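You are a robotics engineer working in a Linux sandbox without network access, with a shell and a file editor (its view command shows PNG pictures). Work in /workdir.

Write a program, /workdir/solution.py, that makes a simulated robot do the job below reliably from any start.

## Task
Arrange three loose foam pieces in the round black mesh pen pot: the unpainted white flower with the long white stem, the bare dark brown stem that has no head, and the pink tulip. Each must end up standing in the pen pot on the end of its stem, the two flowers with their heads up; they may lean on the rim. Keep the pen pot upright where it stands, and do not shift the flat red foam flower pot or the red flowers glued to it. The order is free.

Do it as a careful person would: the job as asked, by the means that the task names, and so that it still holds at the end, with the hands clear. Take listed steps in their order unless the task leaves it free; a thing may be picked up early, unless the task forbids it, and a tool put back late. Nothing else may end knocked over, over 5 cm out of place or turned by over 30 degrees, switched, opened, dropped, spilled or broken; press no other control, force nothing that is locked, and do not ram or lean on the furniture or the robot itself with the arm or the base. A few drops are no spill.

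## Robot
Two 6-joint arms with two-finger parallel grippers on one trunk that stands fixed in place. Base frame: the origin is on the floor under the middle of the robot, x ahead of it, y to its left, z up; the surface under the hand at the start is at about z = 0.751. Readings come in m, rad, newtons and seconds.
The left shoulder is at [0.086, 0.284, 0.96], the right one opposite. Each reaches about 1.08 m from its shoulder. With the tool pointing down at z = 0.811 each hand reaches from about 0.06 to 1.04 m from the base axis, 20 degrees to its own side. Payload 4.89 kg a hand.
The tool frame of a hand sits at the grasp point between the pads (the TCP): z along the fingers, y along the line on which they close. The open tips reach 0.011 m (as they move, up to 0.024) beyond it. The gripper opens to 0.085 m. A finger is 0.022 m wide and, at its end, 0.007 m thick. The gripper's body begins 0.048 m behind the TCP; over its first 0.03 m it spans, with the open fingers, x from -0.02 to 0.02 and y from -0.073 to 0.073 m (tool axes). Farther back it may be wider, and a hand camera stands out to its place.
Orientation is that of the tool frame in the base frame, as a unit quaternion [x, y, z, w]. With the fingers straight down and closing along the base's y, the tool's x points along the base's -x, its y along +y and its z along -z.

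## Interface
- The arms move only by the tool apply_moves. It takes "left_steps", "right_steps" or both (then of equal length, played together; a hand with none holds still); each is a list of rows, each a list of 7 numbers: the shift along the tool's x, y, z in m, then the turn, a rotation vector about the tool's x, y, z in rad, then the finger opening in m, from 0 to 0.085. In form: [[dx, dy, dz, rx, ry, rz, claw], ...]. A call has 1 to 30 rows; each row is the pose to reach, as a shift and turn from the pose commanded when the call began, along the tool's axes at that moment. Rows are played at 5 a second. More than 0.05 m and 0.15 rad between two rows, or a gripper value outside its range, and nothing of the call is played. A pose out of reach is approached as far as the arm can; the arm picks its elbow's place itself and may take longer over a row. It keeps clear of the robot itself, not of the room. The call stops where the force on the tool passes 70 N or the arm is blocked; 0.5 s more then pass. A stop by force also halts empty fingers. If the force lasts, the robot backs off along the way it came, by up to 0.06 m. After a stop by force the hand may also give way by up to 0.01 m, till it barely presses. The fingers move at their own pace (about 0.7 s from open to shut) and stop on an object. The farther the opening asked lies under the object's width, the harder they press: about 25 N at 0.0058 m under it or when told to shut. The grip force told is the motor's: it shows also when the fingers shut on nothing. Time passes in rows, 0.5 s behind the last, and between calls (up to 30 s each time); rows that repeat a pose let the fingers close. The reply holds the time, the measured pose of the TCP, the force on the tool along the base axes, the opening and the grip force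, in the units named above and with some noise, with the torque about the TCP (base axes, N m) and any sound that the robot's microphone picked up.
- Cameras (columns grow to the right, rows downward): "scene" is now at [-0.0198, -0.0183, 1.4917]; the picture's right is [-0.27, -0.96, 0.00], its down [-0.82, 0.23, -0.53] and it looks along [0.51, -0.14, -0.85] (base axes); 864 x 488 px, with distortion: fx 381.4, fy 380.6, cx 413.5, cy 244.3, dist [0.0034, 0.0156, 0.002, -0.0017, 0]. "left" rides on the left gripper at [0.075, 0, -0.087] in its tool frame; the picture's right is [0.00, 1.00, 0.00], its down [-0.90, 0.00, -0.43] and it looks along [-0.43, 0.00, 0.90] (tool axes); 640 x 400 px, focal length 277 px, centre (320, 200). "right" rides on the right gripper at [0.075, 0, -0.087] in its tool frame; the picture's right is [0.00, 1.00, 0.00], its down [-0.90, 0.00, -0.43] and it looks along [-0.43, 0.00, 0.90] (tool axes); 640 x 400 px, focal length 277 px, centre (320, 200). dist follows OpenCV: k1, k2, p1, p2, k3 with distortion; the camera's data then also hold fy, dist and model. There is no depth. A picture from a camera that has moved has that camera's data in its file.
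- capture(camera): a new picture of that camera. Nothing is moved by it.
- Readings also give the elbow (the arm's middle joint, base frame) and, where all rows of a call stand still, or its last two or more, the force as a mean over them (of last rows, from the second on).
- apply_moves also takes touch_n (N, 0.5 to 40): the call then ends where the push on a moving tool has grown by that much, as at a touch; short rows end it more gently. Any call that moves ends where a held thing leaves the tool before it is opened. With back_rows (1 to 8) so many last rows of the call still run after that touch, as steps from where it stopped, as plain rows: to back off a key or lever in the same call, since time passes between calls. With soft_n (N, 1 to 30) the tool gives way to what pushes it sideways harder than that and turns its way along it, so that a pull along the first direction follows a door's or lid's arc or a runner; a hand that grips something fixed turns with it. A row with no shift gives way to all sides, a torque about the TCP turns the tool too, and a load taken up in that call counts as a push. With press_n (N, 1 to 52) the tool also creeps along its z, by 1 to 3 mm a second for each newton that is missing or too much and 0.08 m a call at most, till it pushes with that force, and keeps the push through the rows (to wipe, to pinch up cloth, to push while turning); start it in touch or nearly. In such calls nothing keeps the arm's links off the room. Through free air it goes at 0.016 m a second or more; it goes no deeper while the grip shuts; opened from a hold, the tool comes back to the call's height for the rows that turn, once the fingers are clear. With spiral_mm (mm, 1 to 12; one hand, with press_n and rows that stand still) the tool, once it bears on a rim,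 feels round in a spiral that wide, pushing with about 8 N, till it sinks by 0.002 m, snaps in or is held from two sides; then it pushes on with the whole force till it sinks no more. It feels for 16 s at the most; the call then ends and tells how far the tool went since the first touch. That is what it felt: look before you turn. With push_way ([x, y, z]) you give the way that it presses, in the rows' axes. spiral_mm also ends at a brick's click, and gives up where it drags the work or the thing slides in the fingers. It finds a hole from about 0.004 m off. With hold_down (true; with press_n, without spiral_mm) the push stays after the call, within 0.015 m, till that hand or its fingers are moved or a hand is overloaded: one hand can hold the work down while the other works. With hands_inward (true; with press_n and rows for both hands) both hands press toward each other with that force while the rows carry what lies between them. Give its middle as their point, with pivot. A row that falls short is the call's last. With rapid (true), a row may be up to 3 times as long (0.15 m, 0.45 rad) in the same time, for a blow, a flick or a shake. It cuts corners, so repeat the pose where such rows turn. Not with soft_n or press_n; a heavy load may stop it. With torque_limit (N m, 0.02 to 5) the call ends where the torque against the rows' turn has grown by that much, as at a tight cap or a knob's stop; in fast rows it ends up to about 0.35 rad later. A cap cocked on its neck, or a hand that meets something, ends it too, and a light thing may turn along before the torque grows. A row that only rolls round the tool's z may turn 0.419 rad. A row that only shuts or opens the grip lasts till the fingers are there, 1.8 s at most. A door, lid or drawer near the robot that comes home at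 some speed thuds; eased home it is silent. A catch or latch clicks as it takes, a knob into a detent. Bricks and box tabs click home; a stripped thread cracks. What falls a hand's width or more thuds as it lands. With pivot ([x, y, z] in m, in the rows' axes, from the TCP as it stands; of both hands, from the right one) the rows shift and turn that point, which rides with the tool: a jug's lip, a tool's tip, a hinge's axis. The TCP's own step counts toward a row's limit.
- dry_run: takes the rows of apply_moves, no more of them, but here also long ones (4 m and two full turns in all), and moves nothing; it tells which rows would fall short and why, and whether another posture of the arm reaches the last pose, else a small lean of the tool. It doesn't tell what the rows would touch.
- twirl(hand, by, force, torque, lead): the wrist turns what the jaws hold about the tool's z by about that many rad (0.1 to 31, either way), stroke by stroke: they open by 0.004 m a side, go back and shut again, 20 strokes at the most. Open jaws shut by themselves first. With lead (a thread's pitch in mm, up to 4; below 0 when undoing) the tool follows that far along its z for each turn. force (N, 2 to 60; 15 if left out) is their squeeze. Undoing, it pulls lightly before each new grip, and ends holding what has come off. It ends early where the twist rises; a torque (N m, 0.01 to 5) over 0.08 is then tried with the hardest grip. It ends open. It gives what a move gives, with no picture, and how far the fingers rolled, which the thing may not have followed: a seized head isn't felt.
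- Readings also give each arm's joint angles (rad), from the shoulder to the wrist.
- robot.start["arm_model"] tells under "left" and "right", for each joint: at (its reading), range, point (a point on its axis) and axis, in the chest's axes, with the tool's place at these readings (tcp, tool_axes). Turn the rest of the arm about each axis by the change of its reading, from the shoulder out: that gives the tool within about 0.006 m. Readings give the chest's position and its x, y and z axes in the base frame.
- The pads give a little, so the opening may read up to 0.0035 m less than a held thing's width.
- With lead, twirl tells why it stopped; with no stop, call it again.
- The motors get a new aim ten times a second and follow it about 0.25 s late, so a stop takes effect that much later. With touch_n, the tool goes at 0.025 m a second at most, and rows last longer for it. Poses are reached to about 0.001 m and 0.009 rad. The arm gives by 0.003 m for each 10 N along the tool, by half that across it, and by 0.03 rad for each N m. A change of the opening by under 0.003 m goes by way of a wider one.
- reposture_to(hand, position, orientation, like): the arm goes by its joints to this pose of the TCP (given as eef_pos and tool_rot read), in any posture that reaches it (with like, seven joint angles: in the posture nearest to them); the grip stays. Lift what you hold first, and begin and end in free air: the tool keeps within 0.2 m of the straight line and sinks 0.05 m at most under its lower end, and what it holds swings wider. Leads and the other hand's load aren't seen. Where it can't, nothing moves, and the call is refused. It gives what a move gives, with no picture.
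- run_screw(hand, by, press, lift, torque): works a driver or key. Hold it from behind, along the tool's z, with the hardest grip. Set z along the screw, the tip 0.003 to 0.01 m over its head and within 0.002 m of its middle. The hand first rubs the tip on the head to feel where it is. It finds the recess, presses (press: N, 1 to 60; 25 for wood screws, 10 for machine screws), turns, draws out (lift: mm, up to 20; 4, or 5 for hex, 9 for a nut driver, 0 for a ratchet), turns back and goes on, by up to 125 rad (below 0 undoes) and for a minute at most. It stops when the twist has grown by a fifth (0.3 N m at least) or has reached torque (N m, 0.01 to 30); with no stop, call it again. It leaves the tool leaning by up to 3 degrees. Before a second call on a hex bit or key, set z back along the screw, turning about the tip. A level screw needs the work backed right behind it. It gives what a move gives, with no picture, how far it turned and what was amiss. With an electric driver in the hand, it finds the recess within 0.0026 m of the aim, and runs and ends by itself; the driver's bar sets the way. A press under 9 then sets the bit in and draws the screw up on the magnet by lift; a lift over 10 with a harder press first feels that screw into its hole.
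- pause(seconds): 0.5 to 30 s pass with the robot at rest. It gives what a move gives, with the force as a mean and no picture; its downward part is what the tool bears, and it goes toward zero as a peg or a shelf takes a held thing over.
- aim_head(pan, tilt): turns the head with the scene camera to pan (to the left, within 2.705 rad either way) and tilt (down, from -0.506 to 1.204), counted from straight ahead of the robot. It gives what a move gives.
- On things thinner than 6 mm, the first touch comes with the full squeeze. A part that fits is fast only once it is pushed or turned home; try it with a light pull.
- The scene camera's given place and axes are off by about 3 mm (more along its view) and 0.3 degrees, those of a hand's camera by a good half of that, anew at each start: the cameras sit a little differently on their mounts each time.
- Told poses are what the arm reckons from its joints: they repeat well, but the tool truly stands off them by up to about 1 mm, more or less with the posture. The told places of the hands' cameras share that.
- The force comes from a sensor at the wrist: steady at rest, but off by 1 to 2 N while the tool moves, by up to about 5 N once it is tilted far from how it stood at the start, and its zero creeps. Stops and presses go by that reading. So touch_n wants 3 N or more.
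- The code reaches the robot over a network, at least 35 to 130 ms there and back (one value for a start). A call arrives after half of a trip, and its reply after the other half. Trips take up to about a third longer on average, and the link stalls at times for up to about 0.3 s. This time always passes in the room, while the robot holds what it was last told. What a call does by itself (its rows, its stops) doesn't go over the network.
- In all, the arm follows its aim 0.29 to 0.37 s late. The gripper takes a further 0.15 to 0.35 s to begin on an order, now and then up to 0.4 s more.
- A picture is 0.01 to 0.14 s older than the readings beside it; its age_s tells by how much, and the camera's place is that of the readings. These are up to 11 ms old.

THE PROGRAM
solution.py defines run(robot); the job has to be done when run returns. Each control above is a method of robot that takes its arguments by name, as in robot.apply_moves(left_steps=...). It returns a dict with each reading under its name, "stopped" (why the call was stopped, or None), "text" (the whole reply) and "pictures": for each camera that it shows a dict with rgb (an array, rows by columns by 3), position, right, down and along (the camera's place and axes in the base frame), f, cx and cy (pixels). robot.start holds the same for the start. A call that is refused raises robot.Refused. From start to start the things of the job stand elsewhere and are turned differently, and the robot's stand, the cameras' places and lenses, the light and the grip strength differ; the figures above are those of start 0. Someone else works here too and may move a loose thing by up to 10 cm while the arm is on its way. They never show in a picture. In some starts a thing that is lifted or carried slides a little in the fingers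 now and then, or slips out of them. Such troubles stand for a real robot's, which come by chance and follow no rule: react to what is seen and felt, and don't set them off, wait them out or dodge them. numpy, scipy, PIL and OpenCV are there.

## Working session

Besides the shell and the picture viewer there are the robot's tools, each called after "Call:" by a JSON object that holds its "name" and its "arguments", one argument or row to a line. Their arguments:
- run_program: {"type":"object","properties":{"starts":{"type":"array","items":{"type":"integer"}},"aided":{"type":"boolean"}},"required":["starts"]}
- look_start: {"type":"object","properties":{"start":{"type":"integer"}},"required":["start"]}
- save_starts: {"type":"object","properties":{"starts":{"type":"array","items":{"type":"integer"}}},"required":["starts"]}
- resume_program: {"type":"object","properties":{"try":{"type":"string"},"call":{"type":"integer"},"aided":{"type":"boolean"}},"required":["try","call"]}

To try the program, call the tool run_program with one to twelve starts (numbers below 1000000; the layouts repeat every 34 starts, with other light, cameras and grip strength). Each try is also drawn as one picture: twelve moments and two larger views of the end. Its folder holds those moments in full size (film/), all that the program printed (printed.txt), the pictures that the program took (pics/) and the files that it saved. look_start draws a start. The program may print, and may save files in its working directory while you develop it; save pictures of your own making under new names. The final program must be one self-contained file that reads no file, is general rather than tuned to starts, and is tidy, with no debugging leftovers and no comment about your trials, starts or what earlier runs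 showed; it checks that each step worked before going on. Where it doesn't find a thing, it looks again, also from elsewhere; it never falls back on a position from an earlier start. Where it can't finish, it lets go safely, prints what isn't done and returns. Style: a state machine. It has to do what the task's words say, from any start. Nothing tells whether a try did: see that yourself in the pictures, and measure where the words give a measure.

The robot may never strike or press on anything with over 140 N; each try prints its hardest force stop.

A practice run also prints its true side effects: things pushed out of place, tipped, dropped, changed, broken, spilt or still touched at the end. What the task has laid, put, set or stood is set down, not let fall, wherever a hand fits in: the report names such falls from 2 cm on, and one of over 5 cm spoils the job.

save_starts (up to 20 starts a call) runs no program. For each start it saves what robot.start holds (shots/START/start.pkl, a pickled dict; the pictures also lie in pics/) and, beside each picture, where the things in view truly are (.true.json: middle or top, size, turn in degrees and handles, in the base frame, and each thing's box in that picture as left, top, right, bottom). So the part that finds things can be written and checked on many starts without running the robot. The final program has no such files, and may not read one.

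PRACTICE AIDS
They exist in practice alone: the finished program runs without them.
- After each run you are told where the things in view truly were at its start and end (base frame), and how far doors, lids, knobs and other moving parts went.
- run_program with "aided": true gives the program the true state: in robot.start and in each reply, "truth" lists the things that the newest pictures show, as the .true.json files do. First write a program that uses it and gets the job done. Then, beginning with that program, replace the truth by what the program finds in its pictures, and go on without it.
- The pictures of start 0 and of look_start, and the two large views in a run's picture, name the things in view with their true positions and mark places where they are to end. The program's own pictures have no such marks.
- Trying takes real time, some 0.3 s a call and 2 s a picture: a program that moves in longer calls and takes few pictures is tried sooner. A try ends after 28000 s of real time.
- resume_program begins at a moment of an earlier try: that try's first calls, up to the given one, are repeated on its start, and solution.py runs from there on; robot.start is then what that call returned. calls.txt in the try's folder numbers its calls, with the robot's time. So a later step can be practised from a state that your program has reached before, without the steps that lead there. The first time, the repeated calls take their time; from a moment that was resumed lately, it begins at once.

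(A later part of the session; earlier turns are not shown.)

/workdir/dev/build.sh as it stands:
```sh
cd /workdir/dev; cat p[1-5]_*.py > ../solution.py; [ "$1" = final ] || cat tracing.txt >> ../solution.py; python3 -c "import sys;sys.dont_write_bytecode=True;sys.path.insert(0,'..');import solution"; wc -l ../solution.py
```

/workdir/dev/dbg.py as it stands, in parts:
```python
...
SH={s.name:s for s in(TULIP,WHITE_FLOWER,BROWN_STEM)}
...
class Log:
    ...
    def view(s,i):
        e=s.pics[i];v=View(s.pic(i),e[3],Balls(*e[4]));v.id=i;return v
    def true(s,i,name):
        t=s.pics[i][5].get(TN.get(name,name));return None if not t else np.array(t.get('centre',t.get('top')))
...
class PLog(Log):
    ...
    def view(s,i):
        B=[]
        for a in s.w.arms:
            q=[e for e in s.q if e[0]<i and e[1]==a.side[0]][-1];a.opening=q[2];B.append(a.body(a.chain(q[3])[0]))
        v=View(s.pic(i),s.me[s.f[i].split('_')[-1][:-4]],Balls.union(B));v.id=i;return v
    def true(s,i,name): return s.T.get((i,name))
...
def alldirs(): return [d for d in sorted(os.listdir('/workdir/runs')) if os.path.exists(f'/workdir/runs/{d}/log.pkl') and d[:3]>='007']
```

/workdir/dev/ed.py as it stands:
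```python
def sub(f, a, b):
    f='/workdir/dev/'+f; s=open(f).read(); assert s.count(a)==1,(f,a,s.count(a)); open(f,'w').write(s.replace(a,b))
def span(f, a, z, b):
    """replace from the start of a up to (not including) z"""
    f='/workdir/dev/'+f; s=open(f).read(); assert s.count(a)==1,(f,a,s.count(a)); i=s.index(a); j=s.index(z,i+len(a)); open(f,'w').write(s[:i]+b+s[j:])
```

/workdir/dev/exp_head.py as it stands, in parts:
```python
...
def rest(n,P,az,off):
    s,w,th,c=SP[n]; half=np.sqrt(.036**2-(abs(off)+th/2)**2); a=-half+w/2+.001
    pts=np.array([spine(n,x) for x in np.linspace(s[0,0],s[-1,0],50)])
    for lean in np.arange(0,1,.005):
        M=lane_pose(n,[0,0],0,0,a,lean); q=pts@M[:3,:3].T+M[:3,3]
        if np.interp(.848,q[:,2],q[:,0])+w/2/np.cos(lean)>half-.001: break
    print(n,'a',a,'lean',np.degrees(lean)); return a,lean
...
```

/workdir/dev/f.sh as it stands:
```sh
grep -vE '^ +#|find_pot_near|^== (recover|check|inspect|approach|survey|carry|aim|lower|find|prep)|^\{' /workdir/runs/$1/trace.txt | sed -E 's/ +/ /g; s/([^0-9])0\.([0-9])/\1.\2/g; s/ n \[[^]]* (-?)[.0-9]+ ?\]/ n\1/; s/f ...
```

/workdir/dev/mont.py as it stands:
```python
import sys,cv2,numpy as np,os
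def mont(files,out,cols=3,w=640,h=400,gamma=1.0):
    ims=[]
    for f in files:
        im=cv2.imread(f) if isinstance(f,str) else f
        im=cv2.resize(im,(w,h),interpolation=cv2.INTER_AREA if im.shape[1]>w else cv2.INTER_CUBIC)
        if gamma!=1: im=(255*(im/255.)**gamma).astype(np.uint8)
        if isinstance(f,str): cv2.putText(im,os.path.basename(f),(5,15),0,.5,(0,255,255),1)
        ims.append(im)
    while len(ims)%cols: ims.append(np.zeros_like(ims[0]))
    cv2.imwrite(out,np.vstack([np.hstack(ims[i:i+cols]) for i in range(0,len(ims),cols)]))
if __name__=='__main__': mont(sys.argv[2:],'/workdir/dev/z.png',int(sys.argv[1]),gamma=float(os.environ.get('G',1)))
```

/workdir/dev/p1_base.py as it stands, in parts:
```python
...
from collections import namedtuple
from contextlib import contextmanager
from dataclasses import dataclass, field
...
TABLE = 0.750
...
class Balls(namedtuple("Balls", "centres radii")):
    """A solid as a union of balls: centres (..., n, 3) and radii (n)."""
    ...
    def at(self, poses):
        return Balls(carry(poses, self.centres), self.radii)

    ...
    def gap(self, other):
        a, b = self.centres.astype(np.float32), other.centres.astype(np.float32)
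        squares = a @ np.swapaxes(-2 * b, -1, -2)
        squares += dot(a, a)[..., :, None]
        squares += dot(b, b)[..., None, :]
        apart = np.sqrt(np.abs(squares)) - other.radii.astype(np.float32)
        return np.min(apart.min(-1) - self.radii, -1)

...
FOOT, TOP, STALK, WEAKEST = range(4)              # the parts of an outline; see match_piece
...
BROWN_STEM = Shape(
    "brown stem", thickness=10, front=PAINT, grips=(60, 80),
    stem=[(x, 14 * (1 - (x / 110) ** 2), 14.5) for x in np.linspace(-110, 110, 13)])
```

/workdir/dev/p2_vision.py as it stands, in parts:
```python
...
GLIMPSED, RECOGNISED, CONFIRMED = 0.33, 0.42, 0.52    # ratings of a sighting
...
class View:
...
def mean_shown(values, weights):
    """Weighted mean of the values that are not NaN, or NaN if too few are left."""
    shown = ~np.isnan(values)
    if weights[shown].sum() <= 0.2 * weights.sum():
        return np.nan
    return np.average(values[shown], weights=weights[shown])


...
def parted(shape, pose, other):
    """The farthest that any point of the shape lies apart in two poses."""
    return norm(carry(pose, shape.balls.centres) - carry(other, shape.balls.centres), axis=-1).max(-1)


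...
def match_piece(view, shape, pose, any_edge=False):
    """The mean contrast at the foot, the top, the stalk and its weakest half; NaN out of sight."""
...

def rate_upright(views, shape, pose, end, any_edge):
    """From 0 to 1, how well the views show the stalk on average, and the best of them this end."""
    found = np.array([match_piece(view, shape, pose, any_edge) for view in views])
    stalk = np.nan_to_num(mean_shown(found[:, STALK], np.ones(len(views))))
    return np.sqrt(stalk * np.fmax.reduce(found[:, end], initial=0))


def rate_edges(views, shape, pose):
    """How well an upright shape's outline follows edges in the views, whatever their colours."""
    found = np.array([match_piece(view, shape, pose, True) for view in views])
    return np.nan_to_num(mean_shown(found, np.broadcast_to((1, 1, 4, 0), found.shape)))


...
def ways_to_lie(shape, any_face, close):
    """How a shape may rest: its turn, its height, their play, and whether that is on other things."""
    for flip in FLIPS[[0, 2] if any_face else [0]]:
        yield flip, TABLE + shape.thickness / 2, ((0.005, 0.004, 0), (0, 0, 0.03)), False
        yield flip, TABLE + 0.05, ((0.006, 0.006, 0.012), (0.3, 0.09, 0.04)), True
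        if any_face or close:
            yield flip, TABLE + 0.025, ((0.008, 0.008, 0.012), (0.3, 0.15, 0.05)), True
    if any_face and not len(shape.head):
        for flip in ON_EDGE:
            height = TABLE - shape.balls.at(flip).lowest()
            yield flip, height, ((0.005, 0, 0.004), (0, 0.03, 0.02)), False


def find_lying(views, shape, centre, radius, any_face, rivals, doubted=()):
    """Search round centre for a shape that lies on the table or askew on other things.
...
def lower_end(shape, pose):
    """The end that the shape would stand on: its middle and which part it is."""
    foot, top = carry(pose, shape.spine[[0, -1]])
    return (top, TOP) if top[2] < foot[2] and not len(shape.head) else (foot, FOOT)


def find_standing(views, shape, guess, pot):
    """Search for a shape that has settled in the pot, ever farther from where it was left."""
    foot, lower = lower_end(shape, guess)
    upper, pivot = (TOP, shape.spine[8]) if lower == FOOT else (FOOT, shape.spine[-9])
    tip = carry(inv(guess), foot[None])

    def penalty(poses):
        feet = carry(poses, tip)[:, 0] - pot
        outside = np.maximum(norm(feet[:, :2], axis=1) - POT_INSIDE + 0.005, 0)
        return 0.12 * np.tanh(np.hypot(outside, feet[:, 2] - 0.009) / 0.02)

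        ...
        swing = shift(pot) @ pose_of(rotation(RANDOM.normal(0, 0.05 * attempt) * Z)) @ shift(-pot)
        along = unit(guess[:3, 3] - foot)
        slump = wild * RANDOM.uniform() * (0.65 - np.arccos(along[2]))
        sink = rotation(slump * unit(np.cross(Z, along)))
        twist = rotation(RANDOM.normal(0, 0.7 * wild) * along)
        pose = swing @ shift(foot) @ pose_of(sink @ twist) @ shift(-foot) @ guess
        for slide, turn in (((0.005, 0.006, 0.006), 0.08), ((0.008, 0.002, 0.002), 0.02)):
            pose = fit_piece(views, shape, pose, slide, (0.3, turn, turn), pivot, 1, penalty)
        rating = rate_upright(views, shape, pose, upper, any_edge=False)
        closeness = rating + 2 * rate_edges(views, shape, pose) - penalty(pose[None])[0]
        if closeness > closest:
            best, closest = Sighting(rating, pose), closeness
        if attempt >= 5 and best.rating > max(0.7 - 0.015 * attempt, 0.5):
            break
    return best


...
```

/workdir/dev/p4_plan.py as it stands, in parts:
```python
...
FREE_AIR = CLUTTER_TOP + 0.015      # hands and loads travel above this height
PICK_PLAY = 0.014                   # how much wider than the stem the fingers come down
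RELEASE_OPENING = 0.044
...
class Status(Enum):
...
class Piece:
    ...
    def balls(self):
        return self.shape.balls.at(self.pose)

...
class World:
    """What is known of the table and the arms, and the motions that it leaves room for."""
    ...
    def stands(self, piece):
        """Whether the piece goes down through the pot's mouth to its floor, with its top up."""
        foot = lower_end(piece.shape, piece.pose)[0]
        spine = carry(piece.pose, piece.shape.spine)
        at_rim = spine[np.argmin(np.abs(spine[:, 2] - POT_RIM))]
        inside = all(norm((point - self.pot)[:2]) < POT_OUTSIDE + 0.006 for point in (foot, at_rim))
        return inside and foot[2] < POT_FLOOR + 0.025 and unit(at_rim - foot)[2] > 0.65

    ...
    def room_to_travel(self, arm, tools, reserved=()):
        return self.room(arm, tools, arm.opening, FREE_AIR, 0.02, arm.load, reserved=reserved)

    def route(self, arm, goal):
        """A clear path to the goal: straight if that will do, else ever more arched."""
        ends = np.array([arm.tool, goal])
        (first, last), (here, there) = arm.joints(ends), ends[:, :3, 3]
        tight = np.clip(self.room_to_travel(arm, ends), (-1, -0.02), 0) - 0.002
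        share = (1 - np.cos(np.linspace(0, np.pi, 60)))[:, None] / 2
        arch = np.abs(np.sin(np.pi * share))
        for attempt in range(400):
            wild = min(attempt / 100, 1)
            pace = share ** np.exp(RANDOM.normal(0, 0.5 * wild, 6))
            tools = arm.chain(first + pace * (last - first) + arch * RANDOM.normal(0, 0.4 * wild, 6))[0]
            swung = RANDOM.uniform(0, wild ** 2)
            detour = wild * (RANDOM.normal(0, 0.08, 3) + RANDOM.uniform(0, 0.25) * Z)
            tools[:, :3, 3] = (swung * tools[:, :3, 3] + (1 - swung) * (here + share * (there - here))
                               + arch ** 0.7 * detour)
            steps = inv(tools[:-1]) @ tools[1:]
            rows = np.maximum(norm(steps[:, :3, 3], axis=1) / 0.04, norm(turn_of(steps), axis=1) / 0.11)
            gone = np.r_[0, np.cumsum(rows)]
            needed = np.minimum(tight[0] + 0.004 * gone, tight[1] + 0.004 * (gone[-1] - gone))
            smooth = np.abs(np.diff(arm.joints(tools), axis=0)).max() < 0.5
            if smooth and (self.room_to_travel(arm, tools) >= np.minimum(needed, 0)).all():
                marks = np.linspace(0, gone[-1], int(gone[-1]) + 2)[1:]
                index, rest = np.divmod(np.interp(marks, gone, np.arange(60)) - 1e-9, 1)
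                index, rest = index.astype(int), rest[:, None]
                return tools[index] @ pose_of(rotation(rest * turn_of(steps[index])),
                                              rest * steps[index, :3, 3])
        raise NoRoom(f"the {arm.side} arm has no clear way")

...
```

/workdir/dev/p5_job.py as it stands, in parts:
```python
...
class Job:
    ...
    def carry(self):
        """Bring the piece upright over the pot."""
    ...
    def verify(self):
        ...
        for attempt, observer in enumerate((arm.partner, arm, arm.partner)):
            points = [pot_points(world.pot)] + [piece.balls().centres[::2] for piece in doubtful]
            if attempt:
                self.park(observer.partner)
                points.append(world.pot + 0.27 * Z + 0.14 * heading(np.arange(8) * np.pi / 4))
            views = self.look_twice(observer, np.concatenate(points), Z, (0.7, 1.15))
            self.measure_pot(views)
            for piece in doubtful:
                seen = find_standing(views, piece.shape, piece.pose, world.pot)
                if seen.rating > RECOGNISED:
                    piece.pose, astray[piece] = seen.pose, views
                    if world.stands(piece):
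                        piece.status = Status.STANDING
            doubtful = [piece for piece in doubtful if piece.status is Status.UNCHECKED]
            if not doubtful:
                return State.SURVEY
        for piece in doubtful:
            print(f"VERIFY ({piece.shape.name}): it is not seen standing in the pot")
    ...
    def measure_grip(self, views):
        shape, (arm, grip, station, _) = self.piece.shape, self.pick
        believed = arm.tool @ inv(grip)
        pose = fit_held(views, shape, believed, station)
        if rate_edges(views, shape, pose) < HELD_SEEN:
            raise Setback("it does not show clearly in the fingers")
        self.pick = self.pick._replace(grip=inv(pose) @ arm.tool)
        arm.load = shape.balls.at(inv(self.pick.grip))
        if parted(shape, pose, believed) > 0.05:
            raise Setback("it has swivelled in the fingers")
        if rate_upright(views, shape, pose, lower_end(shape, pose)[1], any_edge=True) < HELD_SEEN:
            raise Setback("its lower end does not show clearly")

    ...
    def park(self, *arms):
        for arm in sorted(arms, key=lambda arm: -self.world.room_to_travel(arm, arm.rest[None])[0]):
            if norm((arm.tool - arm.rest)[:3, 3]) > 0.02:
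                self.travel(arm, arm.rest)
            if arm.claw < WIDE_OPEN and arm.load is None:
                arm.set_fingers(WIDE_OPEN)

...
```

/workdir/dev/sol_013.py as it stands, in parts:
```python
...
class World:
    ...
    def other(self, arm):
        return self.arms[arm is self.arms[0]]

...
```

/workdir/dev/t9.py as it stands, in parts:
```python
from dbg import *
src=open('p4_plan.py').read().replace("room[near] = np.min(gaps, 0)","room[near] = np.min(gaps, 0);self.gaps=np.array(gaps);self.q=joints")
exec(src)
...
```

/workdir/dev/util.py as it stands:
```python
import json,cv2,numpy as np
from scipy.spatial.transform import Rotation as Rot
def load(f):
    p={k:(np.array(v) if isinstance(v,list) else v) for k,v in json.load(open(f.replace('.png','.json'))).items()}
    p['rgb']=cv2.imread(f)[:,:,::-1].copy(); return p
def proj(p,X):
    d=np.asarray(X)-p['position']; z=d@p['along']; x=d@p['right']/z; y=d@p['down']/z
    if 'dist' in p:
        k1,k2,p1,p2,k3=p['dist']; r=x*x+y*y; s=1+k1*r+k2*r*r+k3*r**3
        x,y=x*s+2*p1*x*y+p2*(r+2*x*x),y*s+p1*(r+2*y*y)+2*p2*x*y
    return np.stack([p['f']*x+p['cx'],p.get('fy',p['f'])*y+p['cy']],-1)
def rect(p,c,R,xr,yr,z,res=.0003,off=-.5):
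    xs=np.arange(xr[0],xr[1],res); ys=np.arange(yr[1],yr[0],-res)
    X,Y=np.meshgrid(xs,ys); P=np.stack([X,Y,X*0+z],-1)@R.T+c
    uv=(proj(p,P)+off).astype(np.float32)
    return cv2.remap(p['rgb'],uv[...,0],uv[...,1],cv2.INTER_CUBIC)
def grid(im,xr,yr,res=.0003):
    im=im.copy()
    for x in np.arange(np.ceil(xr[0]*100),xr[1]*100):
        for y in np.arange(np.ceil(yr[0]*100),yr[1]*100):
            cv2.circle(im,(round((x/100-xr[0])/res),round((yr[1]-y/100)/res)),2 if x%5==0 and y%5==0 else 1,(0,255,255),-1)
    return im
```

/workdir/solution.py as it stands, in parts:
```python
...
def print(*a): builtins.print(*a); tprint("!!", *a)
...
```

View /workdir/dev/z.png

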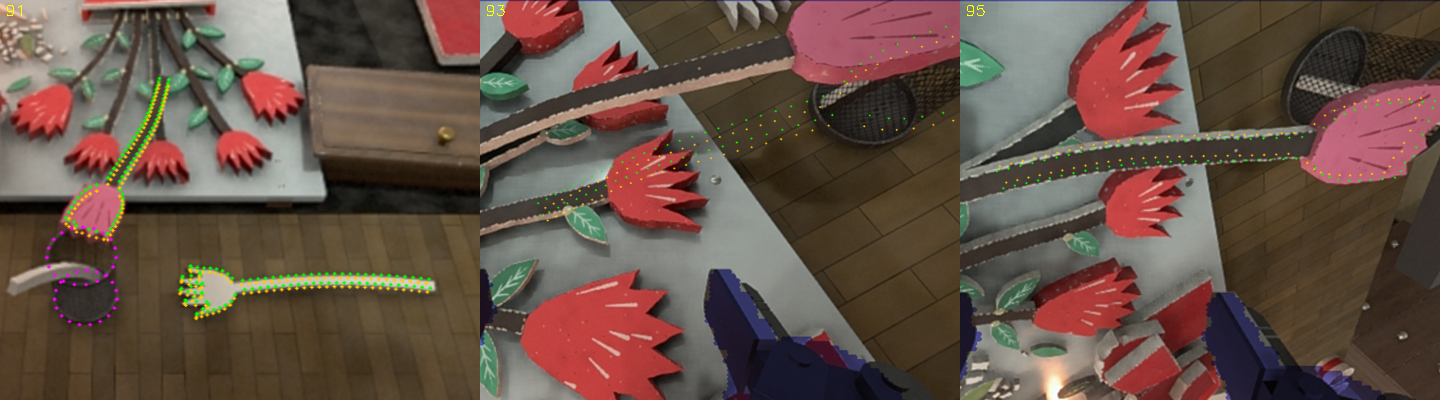

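```bash
cd /workdir/dev; export OMP_NUM_THREADS=1 OPENBLAS_NUM_THREADS=1; cat > e.py <<'E'
from ed import *
sub('p2_vision.py','''        if any_face or close:
            yield flip, TABLE + 0.025, ((0.008, 0.008, 0.012), (0.3, 0.15, 0.05)), True
''','''        for height in [0.025] * (any_face or close) + [0.08] * (any_face and close):
            yield flip, TABLE + height, ((0.008, 0.008, 0.012), (0.3, 0.15, 0.05)), True
''')
sub('p2_vision.py','''def rate_upright(views, shape, pose, end, any_edge):
    """From 0 to 1, how well the views show the stalk on average, and the best of them this end."""
    found = np.array([match_piece(view, shape, pose, any_edge) for view in views])
    stalk = np.nan_to_num(mean_shown(found[:, STALK], np.ones(len(views))))
    return np.sqrt(stalk * np.fmax.reduce(found[:, end], initial=0))
''','''def rate_held(views, shape, pose, end):
    """From 0 to 1, how well the views show the stalk on average, and the best of them this end."""
    found = np.array([match_piece(view, shape, pose, any_edge=True) for view in views])
    stalk = np.nan_to_num(mean_shown(found[:, STALK], np.ones(len(views))))
    return np.sqrt(stalk * np.fmax.reduce(found[:, end], initial=0))


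def rate_standing(views, shape, pose, end):
    """From 0 to 1, how well every view shows the stalk, and the best of them this end."""
    found = np.array([match_piece(view, shape, pose) for view in views])
    stalk = 1 / np.mean(1 / np.fmax(found[:, STALK], 0.01))
    return np.sqrt(stalk * np.fmax.reduce(found[:, end], initial=0))
''')
sub('p2_vision.py','''def find_standing(views, shape, guess, pot):
    """Search for a shape that has settled in the pot, ever farther from where it was left."""
''','''def find_standing(views, shape, guess, pot, rivals):
    """Search for a shape that has settled in the pot, ever farther from where it was left.

    Rivals are the solids already seen there, which it must not be mistaken for.
    """
''')
sub('p2_vision.py','''        rating = rate_upright(views, shape, pose, upper, any_edge=False)
        closeness = rating + 2 * rate_edges(views, shape, pose) - penalty(pose[None])[0]
        if closeness > closest:
''','''        rating = rate_standing(views, shape, pose, upper)
        closeness = rating + 2 * rate_edges(views, shape, pose) - penalty(pose[None])[0]
        spine = Balls(carry(pose, shape.spine)[:, None], np.zeros(1))
        if closeness > closest and all((spine.gap(rival) < 0).mean() < 0.5 for rival in rivals):
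''')
sub('p5_job.py','''rate_upright(views, shape, pose, lower_end(shape, pose)[1], any_edge=True)''','''rate_held(views, shape, pose, lower_end(shape, pose)[1])''')
sub('p5_job.py','''                seen = find_standing(views, piece.shape, piece.pose, world.pot)
''','''                rivals = [other.balls() for other in world.pieces if other.status is Status.STANDING]
                seen = find_standing(views, piece.shape, piece.pose, world.pot, rivals)
''')
E
python3 e.py; bash build.sh
cat > t36.py <<'E'
from dbg import *
class R: start=pickle.load(open('/workdir/shots/0/start.pkl','rb'))
W=World(R)
for d in sys.argv[1:]:
    L=Log(d);s=d;ids=None
    for e in [e for e in L.ev if e[0]=='find_standing']:
        if d=='021_start27' and e[2]!='white flower': continue
        if e[1]!=ids: riv=[];ids=e[1];V=[L.view(i) for i in ids];s+=' |'
        sh=SH[e[2]];guess,pot=e[3][:2];W.pot=pot
        r=find_standing(V,sh,guess,pot,riv);tr=L.true(e[1][-1],e[2])
        if r.pose is None: s+=f' {e[2][0]}None';continue
        ok=r.rating>RECOGNISED and W.stands(Piece(sh,r.pose))
        if ok: riv.append(sh.balls.at(r.pose))
        s+=f" {e[2][0]}{r.rating*100:.0f}{'' if ok else 'X'}:{norm(r.pose[:3,3]-(e[5][:3,3] if tr is None else tr))*1000:.0f}"
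    print(s,flush=True)
E
cat > t37.py <<'E'
from dbg import *
L=Log('021_start17')
for e in L.ev:
    if e[0]=='find_lying' and e[1] in([93,95],[115,117]):
        a=list(e[3]);a[3]=[Balls(*b) for b in a[3]];r=find_lying([L.view(i) for i in e[1]],SH[e[2]],*a);print(r.rating,r.pose[:3,3]-L.true(e[1][-1],e[2]))
E
(timeout 560 python3 t36.py 021_start3 021_start6 021_start27 021_start20 012_start22 012_start18 > a.txt 2>&1 &  python3 t37.py; timeout 500 python3 t36.py 012_start13 012_start25 012_start10 020_start166 020_start138 020_start165 020_start169 020_start147 > b.txt 2>&1; wait); cat a.txt b.txt
```

```text
1730 ../solution.py
0.6565426806992449 [-0.001 -0.002  0.001]
0.6391626703157215 [-0.001 -0.003  0.   ]
021_start3 | b63:8 | p76:3 b76:5 | w4X:995 | w32X:1002 | w28X:990
021_start6 | b98:6 | p64:4 b91:5 | w18X:882
021_start27 | w10X:903 | w10X:894
021_start20 | b89:4 | p71:5 b29X:45 | w23X:35
012_start22 | b64:5 | p64:3 b69:22 | p56:4 w70:1 b56:24
012_start18 | b88:5 | p48:6 b40X:23 | p46:10 w75:10 b66:6
012_start13 | b75:4 | p51:5 b72:5 | p42X:1 w81:3 b66:4
012_start25 | b83:4 | p53:3 b71:4 | p54:2 w53:6 b44:11
012_start10 | b54:5 | p52:2 b45:4 | p62:21 w34X:2 b80:7 | w67:1
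020_start166 | b88:0 | p56:0 b33X:29 | p66:2 w58:0 b68:0
020_start138 | b45:4 | b74:0 | p53:0 b79:0 | p66:0 w85:2 b54:7
020_start165 | b93:0 | p74:0 b91:0 | p78:4 w28X:0 b62:37 | w65:1 b69:2
020_start169 | b75:0 | p67:3 b91:0 | p85:0 w57:0 b43:21
020_start147 | b87:0 | p72:1 b84:1 | p69:0 w0X:1 b30X:14 | w69:0
```

```bash
cd /workdir/dev; export OMP_NUM_THREADS=1 OPENBLAS_NUM_THREADS=1; cat > t38.py <<'E'
from dbg import *
if sys.argv[1]=='all':
    F=[]
    for d in [d for d in alldirs() if d[:3] in('012','017','020','021')]:
        L=Log(d);ev=[e for e in L.ev if e[0]=='find_standing']
        for i,e in enumerate(ev):
            for o in ev[:i]:
                if o[1]==e[1]:
                    sp=Balls(carry(e[5],SH[e[2]].spine)[:,None],np.zeros(1));F.append((round(float((sp.gap(SH[o[2]].balls.at(o[5]))<0).mean()),2),d,e[1][0],e[2][0],o[2][0]))
    print(len(F),sorted(F)[-6:])
else:
  for d,i in zip(sys.argv[1::2],sys.argv[2::2]):
    L=Log(d);e=[e for e in L.ev if e[0]=='find_standing' and e[1][0]==int(i) and e[2][0]=='b'][0];V=[L.view(i) for i in e[1]]
    print(d,'logged',round(rate_standing(V,BROWN_STEM,e[5],1-lower_end(BROWN_STEM,e[5])[1]),2),'moved from guess',round(parted(BROWN_STEM,e[5],e[3][0])*1000),[(round(r.rating,2),round(norm((r.pose-e[5])[:3,3])*1000)) for r in [find_standing(V,BROWN_STEM,*e[3][:2],[]) for _ in range(5)]])
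E
(python3 t38.py all;python3 t38.py 021_start20 128) & python3 t38.py 020_start166 80 020_start147 115 012_start18 79; wait
```

```text
118 [(0.61, '020_start168', 115, 'b', 'p'), (0.65, '021_start20', 128, 'b', 'p'), (0.7, '020_start166', 80, 'b', 'p'), (0.74, '012_start22', 118, 'b', 'w'), (0.83, '012_start7', 125, 'b', 'w'), (0.87, '020_start147', 115, 'b', 'w')]
021_start20 logged 0.68 moved from guess 44 [(np.float64(0.68), 0), (np.float64(0.68), 0), (np.float64(0.68), 0), (np.float64(0.53), 18), (np.float64(0.68), 0)]
020_start166 logged 0.48 moved from guess 17 [(np.float64(0.49), 0), (np.float64(0.52), 22), (np.float64(0.5), 23), (np.float64(0.62), 27), (np.float64(0.51), 26)]
020_start147 logged 0.57 moved from guess 33 [(np.float64(0.44), 8), (np.float64(0.31), 6), (np.float64(0.44), 8), (np.float64(0.45), 54), (np.float64(0.31), 14)]
012_start18 logged 0.47 moved from guess 48 [(np.float64(0.58), 5), (np.float64(0.64), 24), (np.float64(0.47), 0), (np.float64(0.58), 5), (np.float64(0.58), 5)]
```

```bash
cd /workdir/dev; export OMP_NUM_THREADS=1 OPENBLAS_NUM_THREADS=1; cat > e.py <<'E'
from ed import *
sub('p2_vision.py','''def find_standing(views, shape, guess, pot, rivals):
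    """Search for a shape that has settled in the pot, ever farther from where it was left.

    Rivals are the solids already seen there, which it must not be mistaken for.
    """
''','''def find_standing(views, shape, guess, pot):
    """Search for a shape that has settled in the pot, ever farther from where it was left."""
''')
sub('p2_vision.py','''        spine = Balls(carry(pose, shape.spine)[:, None], np.zeros(1))
        if closeness > closest and all((spine.gap(rival) < 0).mean() < 0.5 for rival in rivals):
''','''        if closeness > closest:
''')
sub('p5_job.py','''                rivals = [other.balls() for other in world.pieces if other.status is Status.STANDING]
                seen = find_standing(views, piece.shape, piece.pose, world.pot, rivals)
''','''                seen = find_standing(views, piece.shape, piece.pose, world.pot)
''')
E
python3 e.py; bash build.sh; bash f.sh 021_start3 | grep -A16 "DROP pink" | cut -c1-150; grep -B3 -A1 "stopped short" ../runs/021_start6/trace.txt | cut -c1-110; grep -E "plan|lying.*tulip" ../runs/021_start6/trace.txt | cut -c1-150 | head -12
```

```text
1725 ../solution.py
INJECTED DROP pink tulip 7 24 [ .672 .045 .981 -.911 .356 .208]
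!! CARRY (pink tulip): injected drop
 lying [125] pink tulip .57 at [.658 .034 .773] ax [-.64 .76 -0. ] n ERR [ 11.5 2.6 -20.9] [[.1, .66, .66, .41]] 7.9s
 lying [125] white flower .84 at [ .439 -.33 .755] ax [ .57 -.82 -0. ] n ERR [-.7 -3.8 -0. ] [[.97, .76, .97, .97]] 1.7s
 lying [127, 129] pink tulip .59 at [.644 .03 .795] ax [-.53 .82 -.22] n ERR [-1.7 -.6 .7] [[.14, .84, .67, .24], [.52, .81, .65, .51]] 11.4s
 at [.645 .031 .795] ax [-.53 .82 -.22] n ERR [-1.4 -.1 .6] [ nan .84 .46 .38]
 at [.645 .031 .795] ax [-.53 .82 -.22] n ERR [-1.1 -.1 .8] [ nan .69 .45 .33]
 plan left tilt .10 A0 st .01 score 8.9 way -1 lean at [.506 .079 .919]
== grip t=414.7 cpu=173
 fit_held [142, 144, 145] pink tulip foot moved [-6.9 -9.9 1.5] gain .38>.84 at [.468 .076 1.057] ax [.04 .06 1. ] n ERR [-.6 1.5 .2] [[.82, nan, .84,
 plan left tilt .07 A0 st .01 score 9.8 way 4 lean at [.506 .079 .92 ]
!! AIM (pink tulip): there is no way into the pot from here
!! CARRY (pink tulip): there is no way into the pot with this grip
== lay_down t=446.9 cpu=179
 lying [155] pink tulip .59 at [.657 .04 .767] ax [-.69 .72 .09] n ERR [ 11.6 9.2 -27.1] [[.1, .66, .68, .41]] 7.4s
 lying [155] white flower .84 at [ .439 -.33 .755] ax [ .57 -.82 0. ] n ERR [-.7 -3.8 -0. ] [[.97, .76, .97, .97]] 1.8s
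 lying [157, 159] pink tulip .59 at [.645 .031 .794] ax [-.53 .82 -.22] n ERR [-.4 -.3 -0. ] [[.23, .87, .63, .5], [.49, .86, .72, .23]] 12.1s
    plan right tilt 0.60 A0 st -0.018 score 20.4 way 314 lean at [0.481 0.055 0.92 ]
== grip t=242.3 cpu=100
      #78 r 9 [0.7122, -0.0536, 0.8274] o 0.0304 0.1 F [-0.7, 0.7, 4.5] q [0.543, 0.836, 0.0, 1.485, 2.595, 2.
!! GRIP (pink tulip): the right arm stopped short (held up)
== recover t=245.5 cpu=100
--
    plan right tilt 0.60 A0 st -0.018 score 23.0 way -12 lean at [0.486 0.049 0.914]
== grip t=296.3 cpu=116
      #95 r 9 [0.7133, -0.0533, 0.8278] o 0.0304 0.1 F [-1.0, -0.5, 1.2] q [0.552, 0.846, 0.0, 1.471, 2.58, 2.
!! GRIP (pink tulip): the right arm stopped short (stopped in row 9 (right hand): the force on the tool change
== recover t=299.4 cpu=116
    find_lying [10] pink tulip 0.61 at [ 0.697 -0.05   0.796] ax [-1.    0.02  0.04] n [0.04 0.34 0.94] ERR [-1.1 -3.7 -2.8] [[0.54, 0.86, 0.65, 0.43]
    plan right tilt 0.60 A0 st 0.06 score 26.0 way 19 lean at [0.462 0.093 0.848]
    find_lying [30] pink tulip 0.63 at [ 0.697 -0.05   0.795] ax [-1.    0.03  0.04] n [0.05 0.34 0.94] ERR [-0.6 -3.8 -4. ] [[0.49, 0.86, 0.66, 0.46]
    plan left tilt 0.40 A1 st -0.06 score 26.5 way 153 lean at [0.391 0.104 0.848]
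    plan left tilt 0.40 A1 st -0.06 score 26.5 way 151 lean at [0.39  0.105 0.848]
    find_lying [67] pink tulip 0.62 at [ 0.698 -0.05   0.795] ax [-1.    0.02  0.04] n [0.04 0.32 0.95] ERR [ 0.2 -3.5 -4.3] [[0.5, 0.86, 0.65, 0.45]]
    find_lying [69, 71] pink tulip 0.62 at [ 0.697 -0.046  0.8  ] ax [-1.    0.04  0.03] n [0.04 0.41 0.91] ERR [-1.  -0.3  0.5] [[0.71, 0.9, 0.77, 0.
    plan right tilt 0.60 A0 st -0.018 score 20.4 way 314 lean at [0.481 0.055 0.92 ]
    find_lying [83] pink tulip 0.62 at [ 0.698 -0.051  0.794] ax [-1.    0.02  0.04] n [0.04 0.33 0.94] ERR [ 0.3 -3.8 -4.8] [[0.55, 0.86, 0.65, 0.45]
    find_lying [85, 87] pink tulip 0.61 at [ 0.697 -0.046  0.8  ] ax [-1.    0.03  0.03] n [0.04 0.4  0.92] ERR [-0.6  0.5  0.6] [[0.61, 0.91, 0.75, 0
    plan right tilt 0.60 A0 st -0.018 score 23.0 way -12 lean at [0.486 0.049 0.914]
    find_lying [100] pink tulip 0.63 at [ 0.698 -0.051  0.794] ax [-1.    0.02  0.04] n [0.04 0.32 0.95] ERR [-0.8 -2.8 -4.9] [[0.62, 0.86, 0.65, 0.45
```

```bash
cd /workdir/runs; grep -E "^ +#(7[4-9]|80|9[1-7]|11[0-5]) " 021_start6/trace.txt | sed -E 's/q \[[^]]*\]//' | cut -c1-330; grep -h "^!!" 020_*/trace.txt 017_*/trace.txt 021_*/trace.txt 012_*/trace.txt| cut -c1-90 | sort | uniq -c | sort -rn
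```

```text
      #74 r 19 [0.714, -0.0328, 0.9125] o 0.0308 0.1 F [-0.9, -0.4, 0.2]   
      #76 r 6 [0.7143, -0.0425, 0.8509] o 0.0308 0.1 F [-0.9, -0.5, 0.6]   
      #78 r 9 [0.7122, -0.0536, 0.8274] o 0.0304 0.1 F [-0.7, 0.7, 4.5]   
      #79 r 8 [0.7125, -0.0541, 0.9079] o 0.0308 0.1 F [-0.7, -0.5, -0.5]   
      #80 r 22 [0.4765, -0.2445, 1.1396] o 0.0308 0.1 F [0.1, 0.0, 0.1]   
      #91 r 2 [0.7135, -0.0342, 0.9131] o 0.0304 0.2 F [-0.9, -0.7, 0.3]   
      #93 r 6 [0.7139, -0.0416, 0.8508] o 0.0304 0.1 F [-1.3, -0.4, 0.7]   
      #95 r 9 [0.7133, -0.0533, 0.8278] o 0.0304 0.1 F [-1.0, -0.5, 1.2]  stopped in row 9 (right hand): the force on the tool changed by as much as was asked; the commanded pose now lies on the row's line, as far along as the tool got 
      #96 r 8 [0.713, -0.0533, 0.9102] o 0.0304 0.1 F [-1.4, -0.1, -0.7]   
      #97 r 22 [0.4766, -0.2447, 1.1394] o 0.0304 0.1 F [-0.7, 0.5, 0.7]   
      #111 l 9 [0.6876, -0.0517, 0.8256] o 0.0308 0.1 F [-0.9, -1.1, 1.8]   
      #112 l 3 [0.6875, -0.0517, 0.8257] o 0.0172 8.4 F [-1.1, -1.2, 2.1]   
      #113 l 3 [0.6875, -0.0517, 0.8257] o 0.0172 12.1 F [-0.9, -0.9, 1.4]   
      #114 l 3 [0.6875, -0.0517, 0.8257] o 0.0172 16.5 F [-1.0, -0.7, 2.0]   
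      #115 l 10 [0.6874, -0.0517, 0.9282] o 0.0172 16.7 F [-0.8, -1.1, 1.4]   
     31 !! All three pieces stand in the pen pot.
      8 !! APPROACH (brown stem): it has been moved
      7 !! INSPECT (pink tulip): a closer look does not show it there
      7 !! CARRY (white flower): injected drop
      6 !! CARRY (pink tulip): injected drop
      6 !! CARRY (brown stem): injected drop
      5 !! INSPECT (brown stem): a closer look does not show it there
      5 !! AIM (pink tulip): there is no way into the pot from here
      4 !! VERIFY (pink tulip): it is not seen standing in the pot
      4 !! CARRY (pink tulip): there is no way into the pot with this grip
      3 !! SEARCH (white flower): it is not to be seen on the table
      3 !! SEARCH (pink tulip): it is not to be seen on the table
      2 !! VERIFY (brown stem): it is not seen standing in the pot
      2 !! Not done. Not seen standing in the pen pot: pink tulip.
      2 !! LOWER (brown stem): it has slid in the fingers
      2 !! GRIP (pink tulip): the right arm stopped short (stopped in row 9 (right hand): the forc
      2 !! GRIP (pink tulip): injected drop
      2 !! GRIP (brown stem): injected drop
      2 !! CARRY (brown stem): it slipped out of the fingers
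      1 !! SEARCH (brown stem): it is not to be seen on the table
      1 !! Not done. Not seen standing in the pen pot: brown stem.
      1 !! LOWER (white flower): the right arm stopped short (stopped in row 10 (right hand): the 
      1 !! LOWER (white flower): the pen pot has moved
      1 !! GRIP (white flower): injected drop
      1 !! GRIP (pink tulip): the right arm stopped short (held up)
      1 !! CARRY (white flower): the right arm has no clear way
      1 !! AIM (pink tulip): it has swivelled in the fingers
      1 !! AIM (brown stem): it has swivelled in the fingers
      1 !! AIM (brown stem): it does not show clearly in the fingers
```

```bash
cd /workdir/dev; export OMP_NUM_THREADS=1 OPENBLAS_NUM_THREADS=1; cat > e.py <<'E'
from ed import *
sub('p4_plan.py','''PICK_PLAY = 0.014 ''','''MID_TABLE = 0.47                    # loads are carried toward this x, away from the table's edge
PICK_PLAY = 0.014 ''')
sub('p4_plan.py','''        """A clear path to the goal: straight if that will do, else ever more arched."""''','''        """A clear path to the goal: direct if that will do, else ever more arched."""''')
sub('p4_plan.py','''        for attempt in range(400):
''','''        inland = 0 if arm.load is None else MID_TABLE - (here[0] + there[0]) / 2
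        inland = np.clip(inland, 0, norm((there - here)[:2]) / 2) * X
        for attempt in range(400):
''')
sub('p4_plan.py','''            tools[:, :3, 3] = (swung''','''            detour += (1 - wild) ** 3 * inland
            tools[:, :3, 3] = (swung''')
E
python3 e.py; bash build.sh; (timeout 550 python3 t8.py 5 1 > a.txt 2>&1 & timeout 550 python3 t8.py 6 0 > b.txt 2>&1; wait); tail -n 3 a.txt b.txt | cut -c1-200; wc -l a.txt b.txt
```

```text
1729 ../solution.py
==> a.txt <==
   brown FAIL the left hand has no room to look 0.0s
   pink  v13 v10 right tilt 0.40 A1 st -0.018 2.2s appr12 carry24 score 25>24 way 33>37 handaz -66 o9 o14 az [-130.  167.] d [0.38 0.6 ] align1 >37 v10 v15 park12 park20 3.3s
   white FAIL the left hand has no room to look 0.0s

==> b.txt <==
   brown v10 v15 left tilt 0.60 A0 st -0.06 7.4s appr7 carry15 score 26>26 way 6>2 handaz 82 o11 o10 az [-41.  21.] d [0.29 0.28] align1 >8 v10 v7 park12 park16 8.3s
   pink  v15 v11 right tilt 0.60 A0 st -0.018 2.4s appr42 carry24 score 23>24 way 2>2 handaz -87 o21 o12 az [78.  7.] d [0.34 0.3 ] align2 >4 v13 v10 park14 park9 3.5s
   white v12 v10 right tilt 0.45 A0 st 0.03 0.7s appr16 carry36 score 22>22 way 188>191 handaz -76 o12 o7 az [82. 28.] d [0.32 0.3 ] align1 >195 v13 v10 park24 park12 1.3s
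   68 a.txt
   68 b.txt
  136 total
```

```bash
cd /workdir/dev; cat t8.py; grep -c FAIL a.txt b.txt; grep FAIL b.txt | cut -c1-150
```

```text
from dbg import *
pots=pickle.load(open('pots.pkl','rb'))
rg=np.random.default_rng(int(sys.argv[1]))
jit=float(sys.argv[2])
def go(w,a,g,tag):
    t=time.time()
    try:p=w.route(a,g)
    except Setback:
        e=np.array([a.tool,g]);print('   ROUTE',tag,a.side,w.room_to_travel(a,e),w.room_to_travel(a,between(*e)).min().round(3),a.joints(e).round(2).tolist(),'other gap',a.body().gap(a.partner.body()).round(3),a.load and a.load.at(e).gap(a.partner.body()).round(3));raise
    st=inv(np.r_[a.tool[None],p[:-1]])@p
    assert norm(st[:,:3,3],axis=1).max()<.045 and norm(turn_of(st),axis=1).max()<.12 and np.abs(p[-1]-g).max()<1e-4
    a.tool=p[-1];t=time.time()-t
    return f' {tag}{len(p)}'+(f'({t:.1f}s)' if t>.7 else '')
class FV:
    def cue_at(s,c,k): return (c[...,0]<T[TULIP][0,3]-.12)*1.
for i in range(int(sys.argv[1])%2,34,2):
    class R: start=pickle.load(open(f'../shots/{i}/start.pkl','rb'))
    w=World(R);T=shot_truth(i);w.pot=pots[i]+np.r_[rg.normal(0,jit/2,2),0]
    for p in w.pieces:p.pose=shift(np.r_[rg.normal(0,jit,2),0])@T[p.shape]@pose_of(rotation(Z*rg.normal(0,jit*10)*(p.shape is not TULIP)))
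    print(i,'pot',w.pot[:2],''.join(go(w,a,a.rest,'park') for a in w.arms))
    for p in w.waiting():
        s='   '+p.shape.name[:5];t0=time.time()
        try:
            a=w.nearer_arm(p.pose[:3,3])
            for v in w.viewpoints(a,p.balls().centres,p.pose[:3,0],(.95,1.4)): s+=go(w,a,v,'v')
            t=time.time()
            with w.supposing(): pl=w.plan(p)
            if not pl.pick:
                pickle.dump(([(q.pose,q.status.name) for q in w.pieces],w.pot,w.pieces.index(p)),open(f'case_{sys.argv[1]}_{i}.pkl','wb'))
                with w.supposing(): k,pp=w.plan_shift(p,View(R.start['pictures']['scene']))
                s+=f' SHIFT {k.arm.side} {k.station:.2f} {pp[:2,3]-p.pose[:2,3]}'
                a.tool=a.rest;a=k.arm;a.tool=pick_tools(p,k.grip)[3];p.pose=pp;g=pick_tools(p,k.grip)[3];p.pose=None;a.load=p.shape.balls.at(inv(k.grip));s+=go(w,a,g,'mv');a.load=None;p.pose=pp
                with w.supposing(): pl=w.plan(p)
            k=pl.pick;s+=f' {k.arm.side} tilt {np.arccos(abs(k.grip[2,2])):.2f} A{int((k.symmetry@k.grip)[0,0]>0)} st {k.station} {time.time()-t:.1f}s'
            if k.arm is not a:s+=go(w,a,a.rest,'PARK')
            a=k.arm;o=a.partner;tl=pick_tools(p,k.grip);a.opening=.03;s+=go(w,a,tl[0],'appr')
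            a.tool=tl[3];a.opening=.015;a.load=p.shape.balls.at(inv(k.grip));p.pose=None
            st=w.plan_stand(p,k,pl.stand.way)
            if st is None: raise Setback('no stand')
            s+=go(w,a,st.hover@k.grip,'carry')
            z=a.tool[:3,2];s+=f' score {pl.stand.score*1000:.0f}>{st.score*1000:.0f} way {np.degrees(pl.stand.way):.0f}>{np.degrees(st.way):.0f} handaz {np.degrees(np.arctan2(-z[1],-z[0])):.0f}'
            res=[a.body(x) for x in(st.deep@k.grip,st.settled@k.grip,backed_off(st.settled@k.grip))]+[p.shape.balls.at(x) for x in (st.halfway,st.settled)]
            pts=np.r_[carry(st.hover@k.symmetry,p.shape.spine[:13:2]),pot_points(w.pot)]
            vs=w.viewpoints(o,pts,Z,(.65,1.05),res)
            for v in vs: s+=go(w,o,v,'o')
            e=(vs@HAND_CAMERA)[:,:3,3]-w.pot-.12*Z;s+=f' az {np.degrees(np.arctan2(e[:,1],e[:,0])).round()} d {norm(e,axis=1).round(2)}'
            st=w.plan_stand(p,k,pl.stand.way)
            if st is None: raise Setback('no stand 2')
            s+=go(w,a,st.hover@k.grip,'align')+f' >{np.degrees(st.way):.0f}'
            a.load=None;a.opening=.044;p.pose=st.settled;p.status=Status.STANDING;a.tool=backed_off(st.settled@k.grip)
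            pts=np.concatenate([q.balls().centres[::2] for q in w.pieces if q.status is Status.STANDING]+[pot_points(w.pot)])
            for v in w.viewpoints(o,pts,Z,(.7,1.15)): s+=go(w,o,v,'v')
            for b in sorted(w.arms,key=lambda arm:-w.room_to_travel(arm,arm.rest[None])[0]): s+=go(w,b,b.rest,'park');b.opening=.085
        except Setback as e:
            s+=' FAIL '+str(e)
            for a in w.arms:a.tool=a.rest;a.load=None
        print(s,f'{time.time()-t0:.1f}s',flush=True)
a.txt:45
b.txt:0
```

```bash
cd /workdir/dev; export OMP_NUM_THREADS=1 OPENBLAS_NUM_THREADS=1; (timeout 570 python3 t8.py 5 0.02 > a.txt 2>&1 & timeout 570 python3 t8.py 8 0.03 > b.txt 2>&1; wait); wc -l a.txt b.txt; grep -E "FAIL|ROUTE|Error" a.txt b.txt | cut -c1-220
```

```text
   69 a.txt
   68 b.txt
  137 total
a.txt:   ROUTE park right [0.011 0.035] -0.047 [[0.99, 0.06, 2.34, 3.22, 1.5, -0.6], [-0.12, -0.4, 1.65, 1.25, 1.57, 0.0]] other gap 0.041 None
a.txt:   white v14 v10 right tilt 0.45 A0 st 0.03 0.9s appr19 carry28 score 19>17 way 111>121 handaz -86 o10 o10 az [73. 10.] d [0.26 0.28] align4 >109 v20 v8 FAIL the right arm has no clear way 2.7s
```

Call:
{"name": "run_program", "arguments": {
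  "starts": [232,233]
}}

```text
start 232: the program crashed; ended at 40 s after 14 calls; force stops 0; side effects: none; picture: runs/022_start232/film.png
truly, at the start (base frame, m): unpainted foam flower middle [0.418, -0.119, 0.756], turned -81.0 degrees; pen pot top [0.524, 0.108, 0.754], turned -121.0 degrees; foam stem middle [0.429, 0.486, 0.755], turned 16.0 degrees; foam tulip middle [0.698, -0.046, 0.799], turned 89.0 degrees; foam offcut middle [0.679, 0.301, 0.819], turned 96.0 degrees; foam offcut middle [0.692, 0.367, 0.786], turned 65.0 degrees; foam bar middle [0.731, 0.378, 0.795], turned 29.0 degrees; foam offcut middle [0.704, 0.279, 0.81], turned 144.0 degrees; foam sheet offcut middle [0.674, 0.532, 0.766], turned 102.0 degrees; foam scrap middle [0.739, 0.357, 0.793], turned 102.0 degrees; foam offcut middle [0.778, 0.307, 0.828], turned 121.0 degrees; foam offcut middle [0.78, 0.288, 0.806], turned 101.0 degrees; foam offcut middle [0.678, 0.183, 0.789], turned 3.0 degrees; foam sheet offcut middle [0.738, 0.593, 0.758], turned 50.0 degrees; foam offcut middle [0.792, 0.298, 0.79], turned 55.0 degrees; foam offcut middle [0.722, 0.179, 0.823], turned 94.0 degrees
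truly, at the end (base frame, m): unpainted foam flower middle [0.418, -0.119, 0.756], turned -81.0 degrees; pen pot top [0.524, 0.108, 0.754], turned -121.0 degrees; foam stem middle [0.429, 0.486, 0.755], turned 16.0 degrees; foam tulip middle [0.698, -0.046, 0.799], turned 89.0 degrees; foam offcut middle [0.692, 0.367, 0.786], turned 65.0 degrees; foam offcut middle [0.679, 0.301, 0.819], turned 96.0 degrees; foam sheet offcut middle [0.674, 0.532, 0.766], turned 102.0 degrees; foam bar middle [0.731, 0.378, 0.795], turned 29.0 degrees; pot of red poster paint middle [0.35, 0.76, 0.771], turned 90.0 degrees; foam offcut middle [0.704, 0.279, 0.81], turned 144.0 degrees; unpainted foam flower head middle [0.519, 0.761, 0.759], turned 104.0 degrees; pen pot middle [0.524, 0.108, 0.799], turned -121.0 degrees; foam sheet offcut middle [0.738, 0.593, 0.758], turned 50.0 degrees; foam offcut middle [0.678, 0.183, 0.789], turned 3.0 degrees; foam offcut middle [0.778, 0.307, 0.828], turned 121.0 degrees; foam offcut middle [0.722, 0.179, 0.823], turned 94.0 degrees
Traceback (most recent call last):
  File "solution.py", line 1727, in run
    try: JOB[0].run()
         ~~~~~~~~~~^^
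  File "solution.py", line 1285, in run
    state = getattr(self, state.name.lower())()
  File "solution.py", line 1705, in g
    try: return f(self, *a)
                ~^^^^^^^^^^
  File "solution.py", line 1351, in inspect
    views[self.piece] = self.measure_lying(self.piece)
                        ~~~~~~~~~~~~~~~~~~^^^^^^^^^^^^
  File "solution.py", line 1549, in measure_lying
    seen = find_lying(views, piece.shape, place, 0.14, piece.may_be_upset(), rivals)
  File "solution.py", line 1687, in g
    t = time.process_time(); r = f(views, *a, **k); t = time.process_time() - t; ids = [v.id for v in views]
                                 ~^^^^^^^^^^^^^^^^
  File "solution.py", line 589, in find_lying
    for flip, height, play, propped in ways_to_lie(shape, any_face, close=len(views) > 1):
                                       ~~~~~~~~~~~^^^^^^^^^^^^^^^^^^^^^^^^^^^^^^^^^^^^^^^
  File "solution.py", line 574, in ways_to_lie
    for height in [0.025] * (any_face or close) + [0.08] * (any_face and close):
                                                  ~~~~~~~^~~~~~~~~~~~~~~~~~~~~~
TypeError: can't multiply sequence by non-int of type 'numpy.bool'

start 233: the program crashed; ended at 38 s after 14 calls; force stops 0; side effects: none; picture: runs/022_start233/film.png
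truly, at the start (base frame, m): unpainted foam flower middle [0.361, -0.111, 0.755], turned 131.0 degrees; pen pot top [0.465, 0.178, 0.754], turned -149.0 degrees; foam stem middle [0.348, 0.349, 0.755], turned 48.0 degrees; foam tulip middle [0.648, 0.004, 0.799], turned 89.0 degrees; foam offcut middle [0.629, 0.351, 0.819], turned 96.0 degrees; foam flower middle [0.759, -0.046, 0.791], turned 90.0 degrees; foam flower middle [0.761, -0.124, 0.791], turned 90.0 degrees; foam offcut middle [0.728, 0.357, 0.828], turned 121.0 degrees; foam offcut middle [0.654, 0.328, 0.81], turned 144.0 degrees; foam flower middle [0.756, 0.033, 0.791], turned 90.0 degrees; foam bar middle [0.681, 0.428, 0.795], turned 29.0 degrees; foam offcut middle [0.642, 0.417, 0.786], turned 65.0 degrees; foam scrap middle [0.69, 0.407, 0.793], turned 102.0 degrees; foam offcut middle [0.672, 0.228, 0.823], turned 94.0 degrees; foam offcut middle [0.73, 0.338, 0.806], turned 101.0 degrees; foam offcut middle [0.742, 0.348, 0.79], turned 55.0 degrees
truly, at the end (base frame, m): unpainted foam flower middle [0.361, -0.111, 0.755], turned 131.0 degrees; pen pot top [0.465, 0.178, 0.754], turned -149.0 degrees; foam stem middle [0.348, 0.349, 0.755], turned 48.0 degrees; foam tulip middle [0.648, 0.004, 0.799], turned 89.0 degrees; pen pot middle [0.465, 0.178, 0.799], turned -149.0 degrees; foam offcut middle [0.629, 0.351, 0.819], turned 96.0 degrees; foam offcut middle [0.642, 0.417, 0.786], turned 65.0 degrees; foam offcut middle [0.654, 0.328, 0.81], turned 144.0 degrees; foam offcut middle [0.628, 0.233, 0.789], turned 2.0 degrees; foam bar middle [0.681, 0.428, 0.795], turned 29.0 degrees; foam scrap middle [0.69, 0.407, 0.793], turned 102.0 degrees; foam offcut middle [0.672, 0.228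, 0.823], turned 94.0 degrees; foam sheet offcut middle [0.624, 0.581, 0.766], turned 102.0 degrees; foam offcut middle [0.728, 0.357, 0.828], turned 121.0 degrees; foam offcut middle [0.681, 0.222, 0.806], turned 67.0 degrees; foam offcut middle [0.73, 0.338, 0.806], turned 101.0 degrees
Traceback (most recent call last):
  File "solution.py", line 1727, in run
    try: JOB[0].run()
         ~~~~~~~~~~^^
  File "solution.py", line 1285, in run
    state = getattr(self, state.name.lower())()
  File "solution.py", line 1705, in g
    try: return f(self, *a)
                ~^^^^^^^^^^
  File "solution.py", line 1351, in inspect
    views[self.piece] = self.measure_lying(self.piece)
                        ~~~~~~~~~~~~~~~~~~^^^^^^^^^^^^
  File "solution.py", line 1549, in measure_lying
    seen = find_lying(views, piece.shape, place, 0.14, piece.may_be_upset(), rivals)
  File "solution.py", line 1687, in g
    t = time.process_time(); r = f(views, *a, **k); t = time.process_time() - t; ids = [v.id for v in views]
                                 ~^^^^^^^^^^^^^^^^
  File "solution.py", line 589, in find_lying
    for flip, height, play, propped in ways_to_lie(shape, any_face, close=len(views) > 1):
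                                       ~~~~~~~~~~~^^^^^^^^^^^^^^^^^^^^^^^^^^^^^^^^^^^^^^^
  File "solution.py", line 574, in ways_to_lie
    for height in [0.025] * (any_face or close) + [0.08] * (any_face and close):
                                                  ~~~~~~~^~~~~~~~~~~~~~~~~~~~~~
TypeError: can't multiply sequence by non-int of type 'numpy.bool'
```

```bash
cd /workdir/dev; cat > e.py <<'E'
from ed import *
sub('p2_vision.py','''        for height in [0.025] * (any_face or close) + [0.08] * (any_face and close):
            yield flip, TABLE + height, ((0.008, 0.008, 0.012), (0.3, 0.15, 0.05)), True
''','''        for height, worth_trying in ((0.025, any_face or close), (0.08, any_face and close)):
            if worth_trying:
                yield flip, TABLE + height, ((0.008, 0.008, 0.012), (0.3, 0.15, 0.05)), True
''')
sub('p5_job.py','''        for arm in sorted(arms, key=lambda arm: -self.world.room_to_travel(arm, arm.rest[None])[0]):
''','''        """Bring the arms to rest with open fingers; one that is hemmed in waits for the other."""
        arms = sorted(arms, key=lambda arm: self.world.room_to_travel(arm, arm.rest[None])[0])
        if len(arms) > 1:
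            with suppress(NoRoom):
                self.park(arms[-1])
        for arm in arms:
''')
sub('p1_base.py','from contextlib import contextmanager','from contextlib import contextmanager, suppress')
E
python3 e.py; bash build.sh
```

```text
1735 ../solution.py
```

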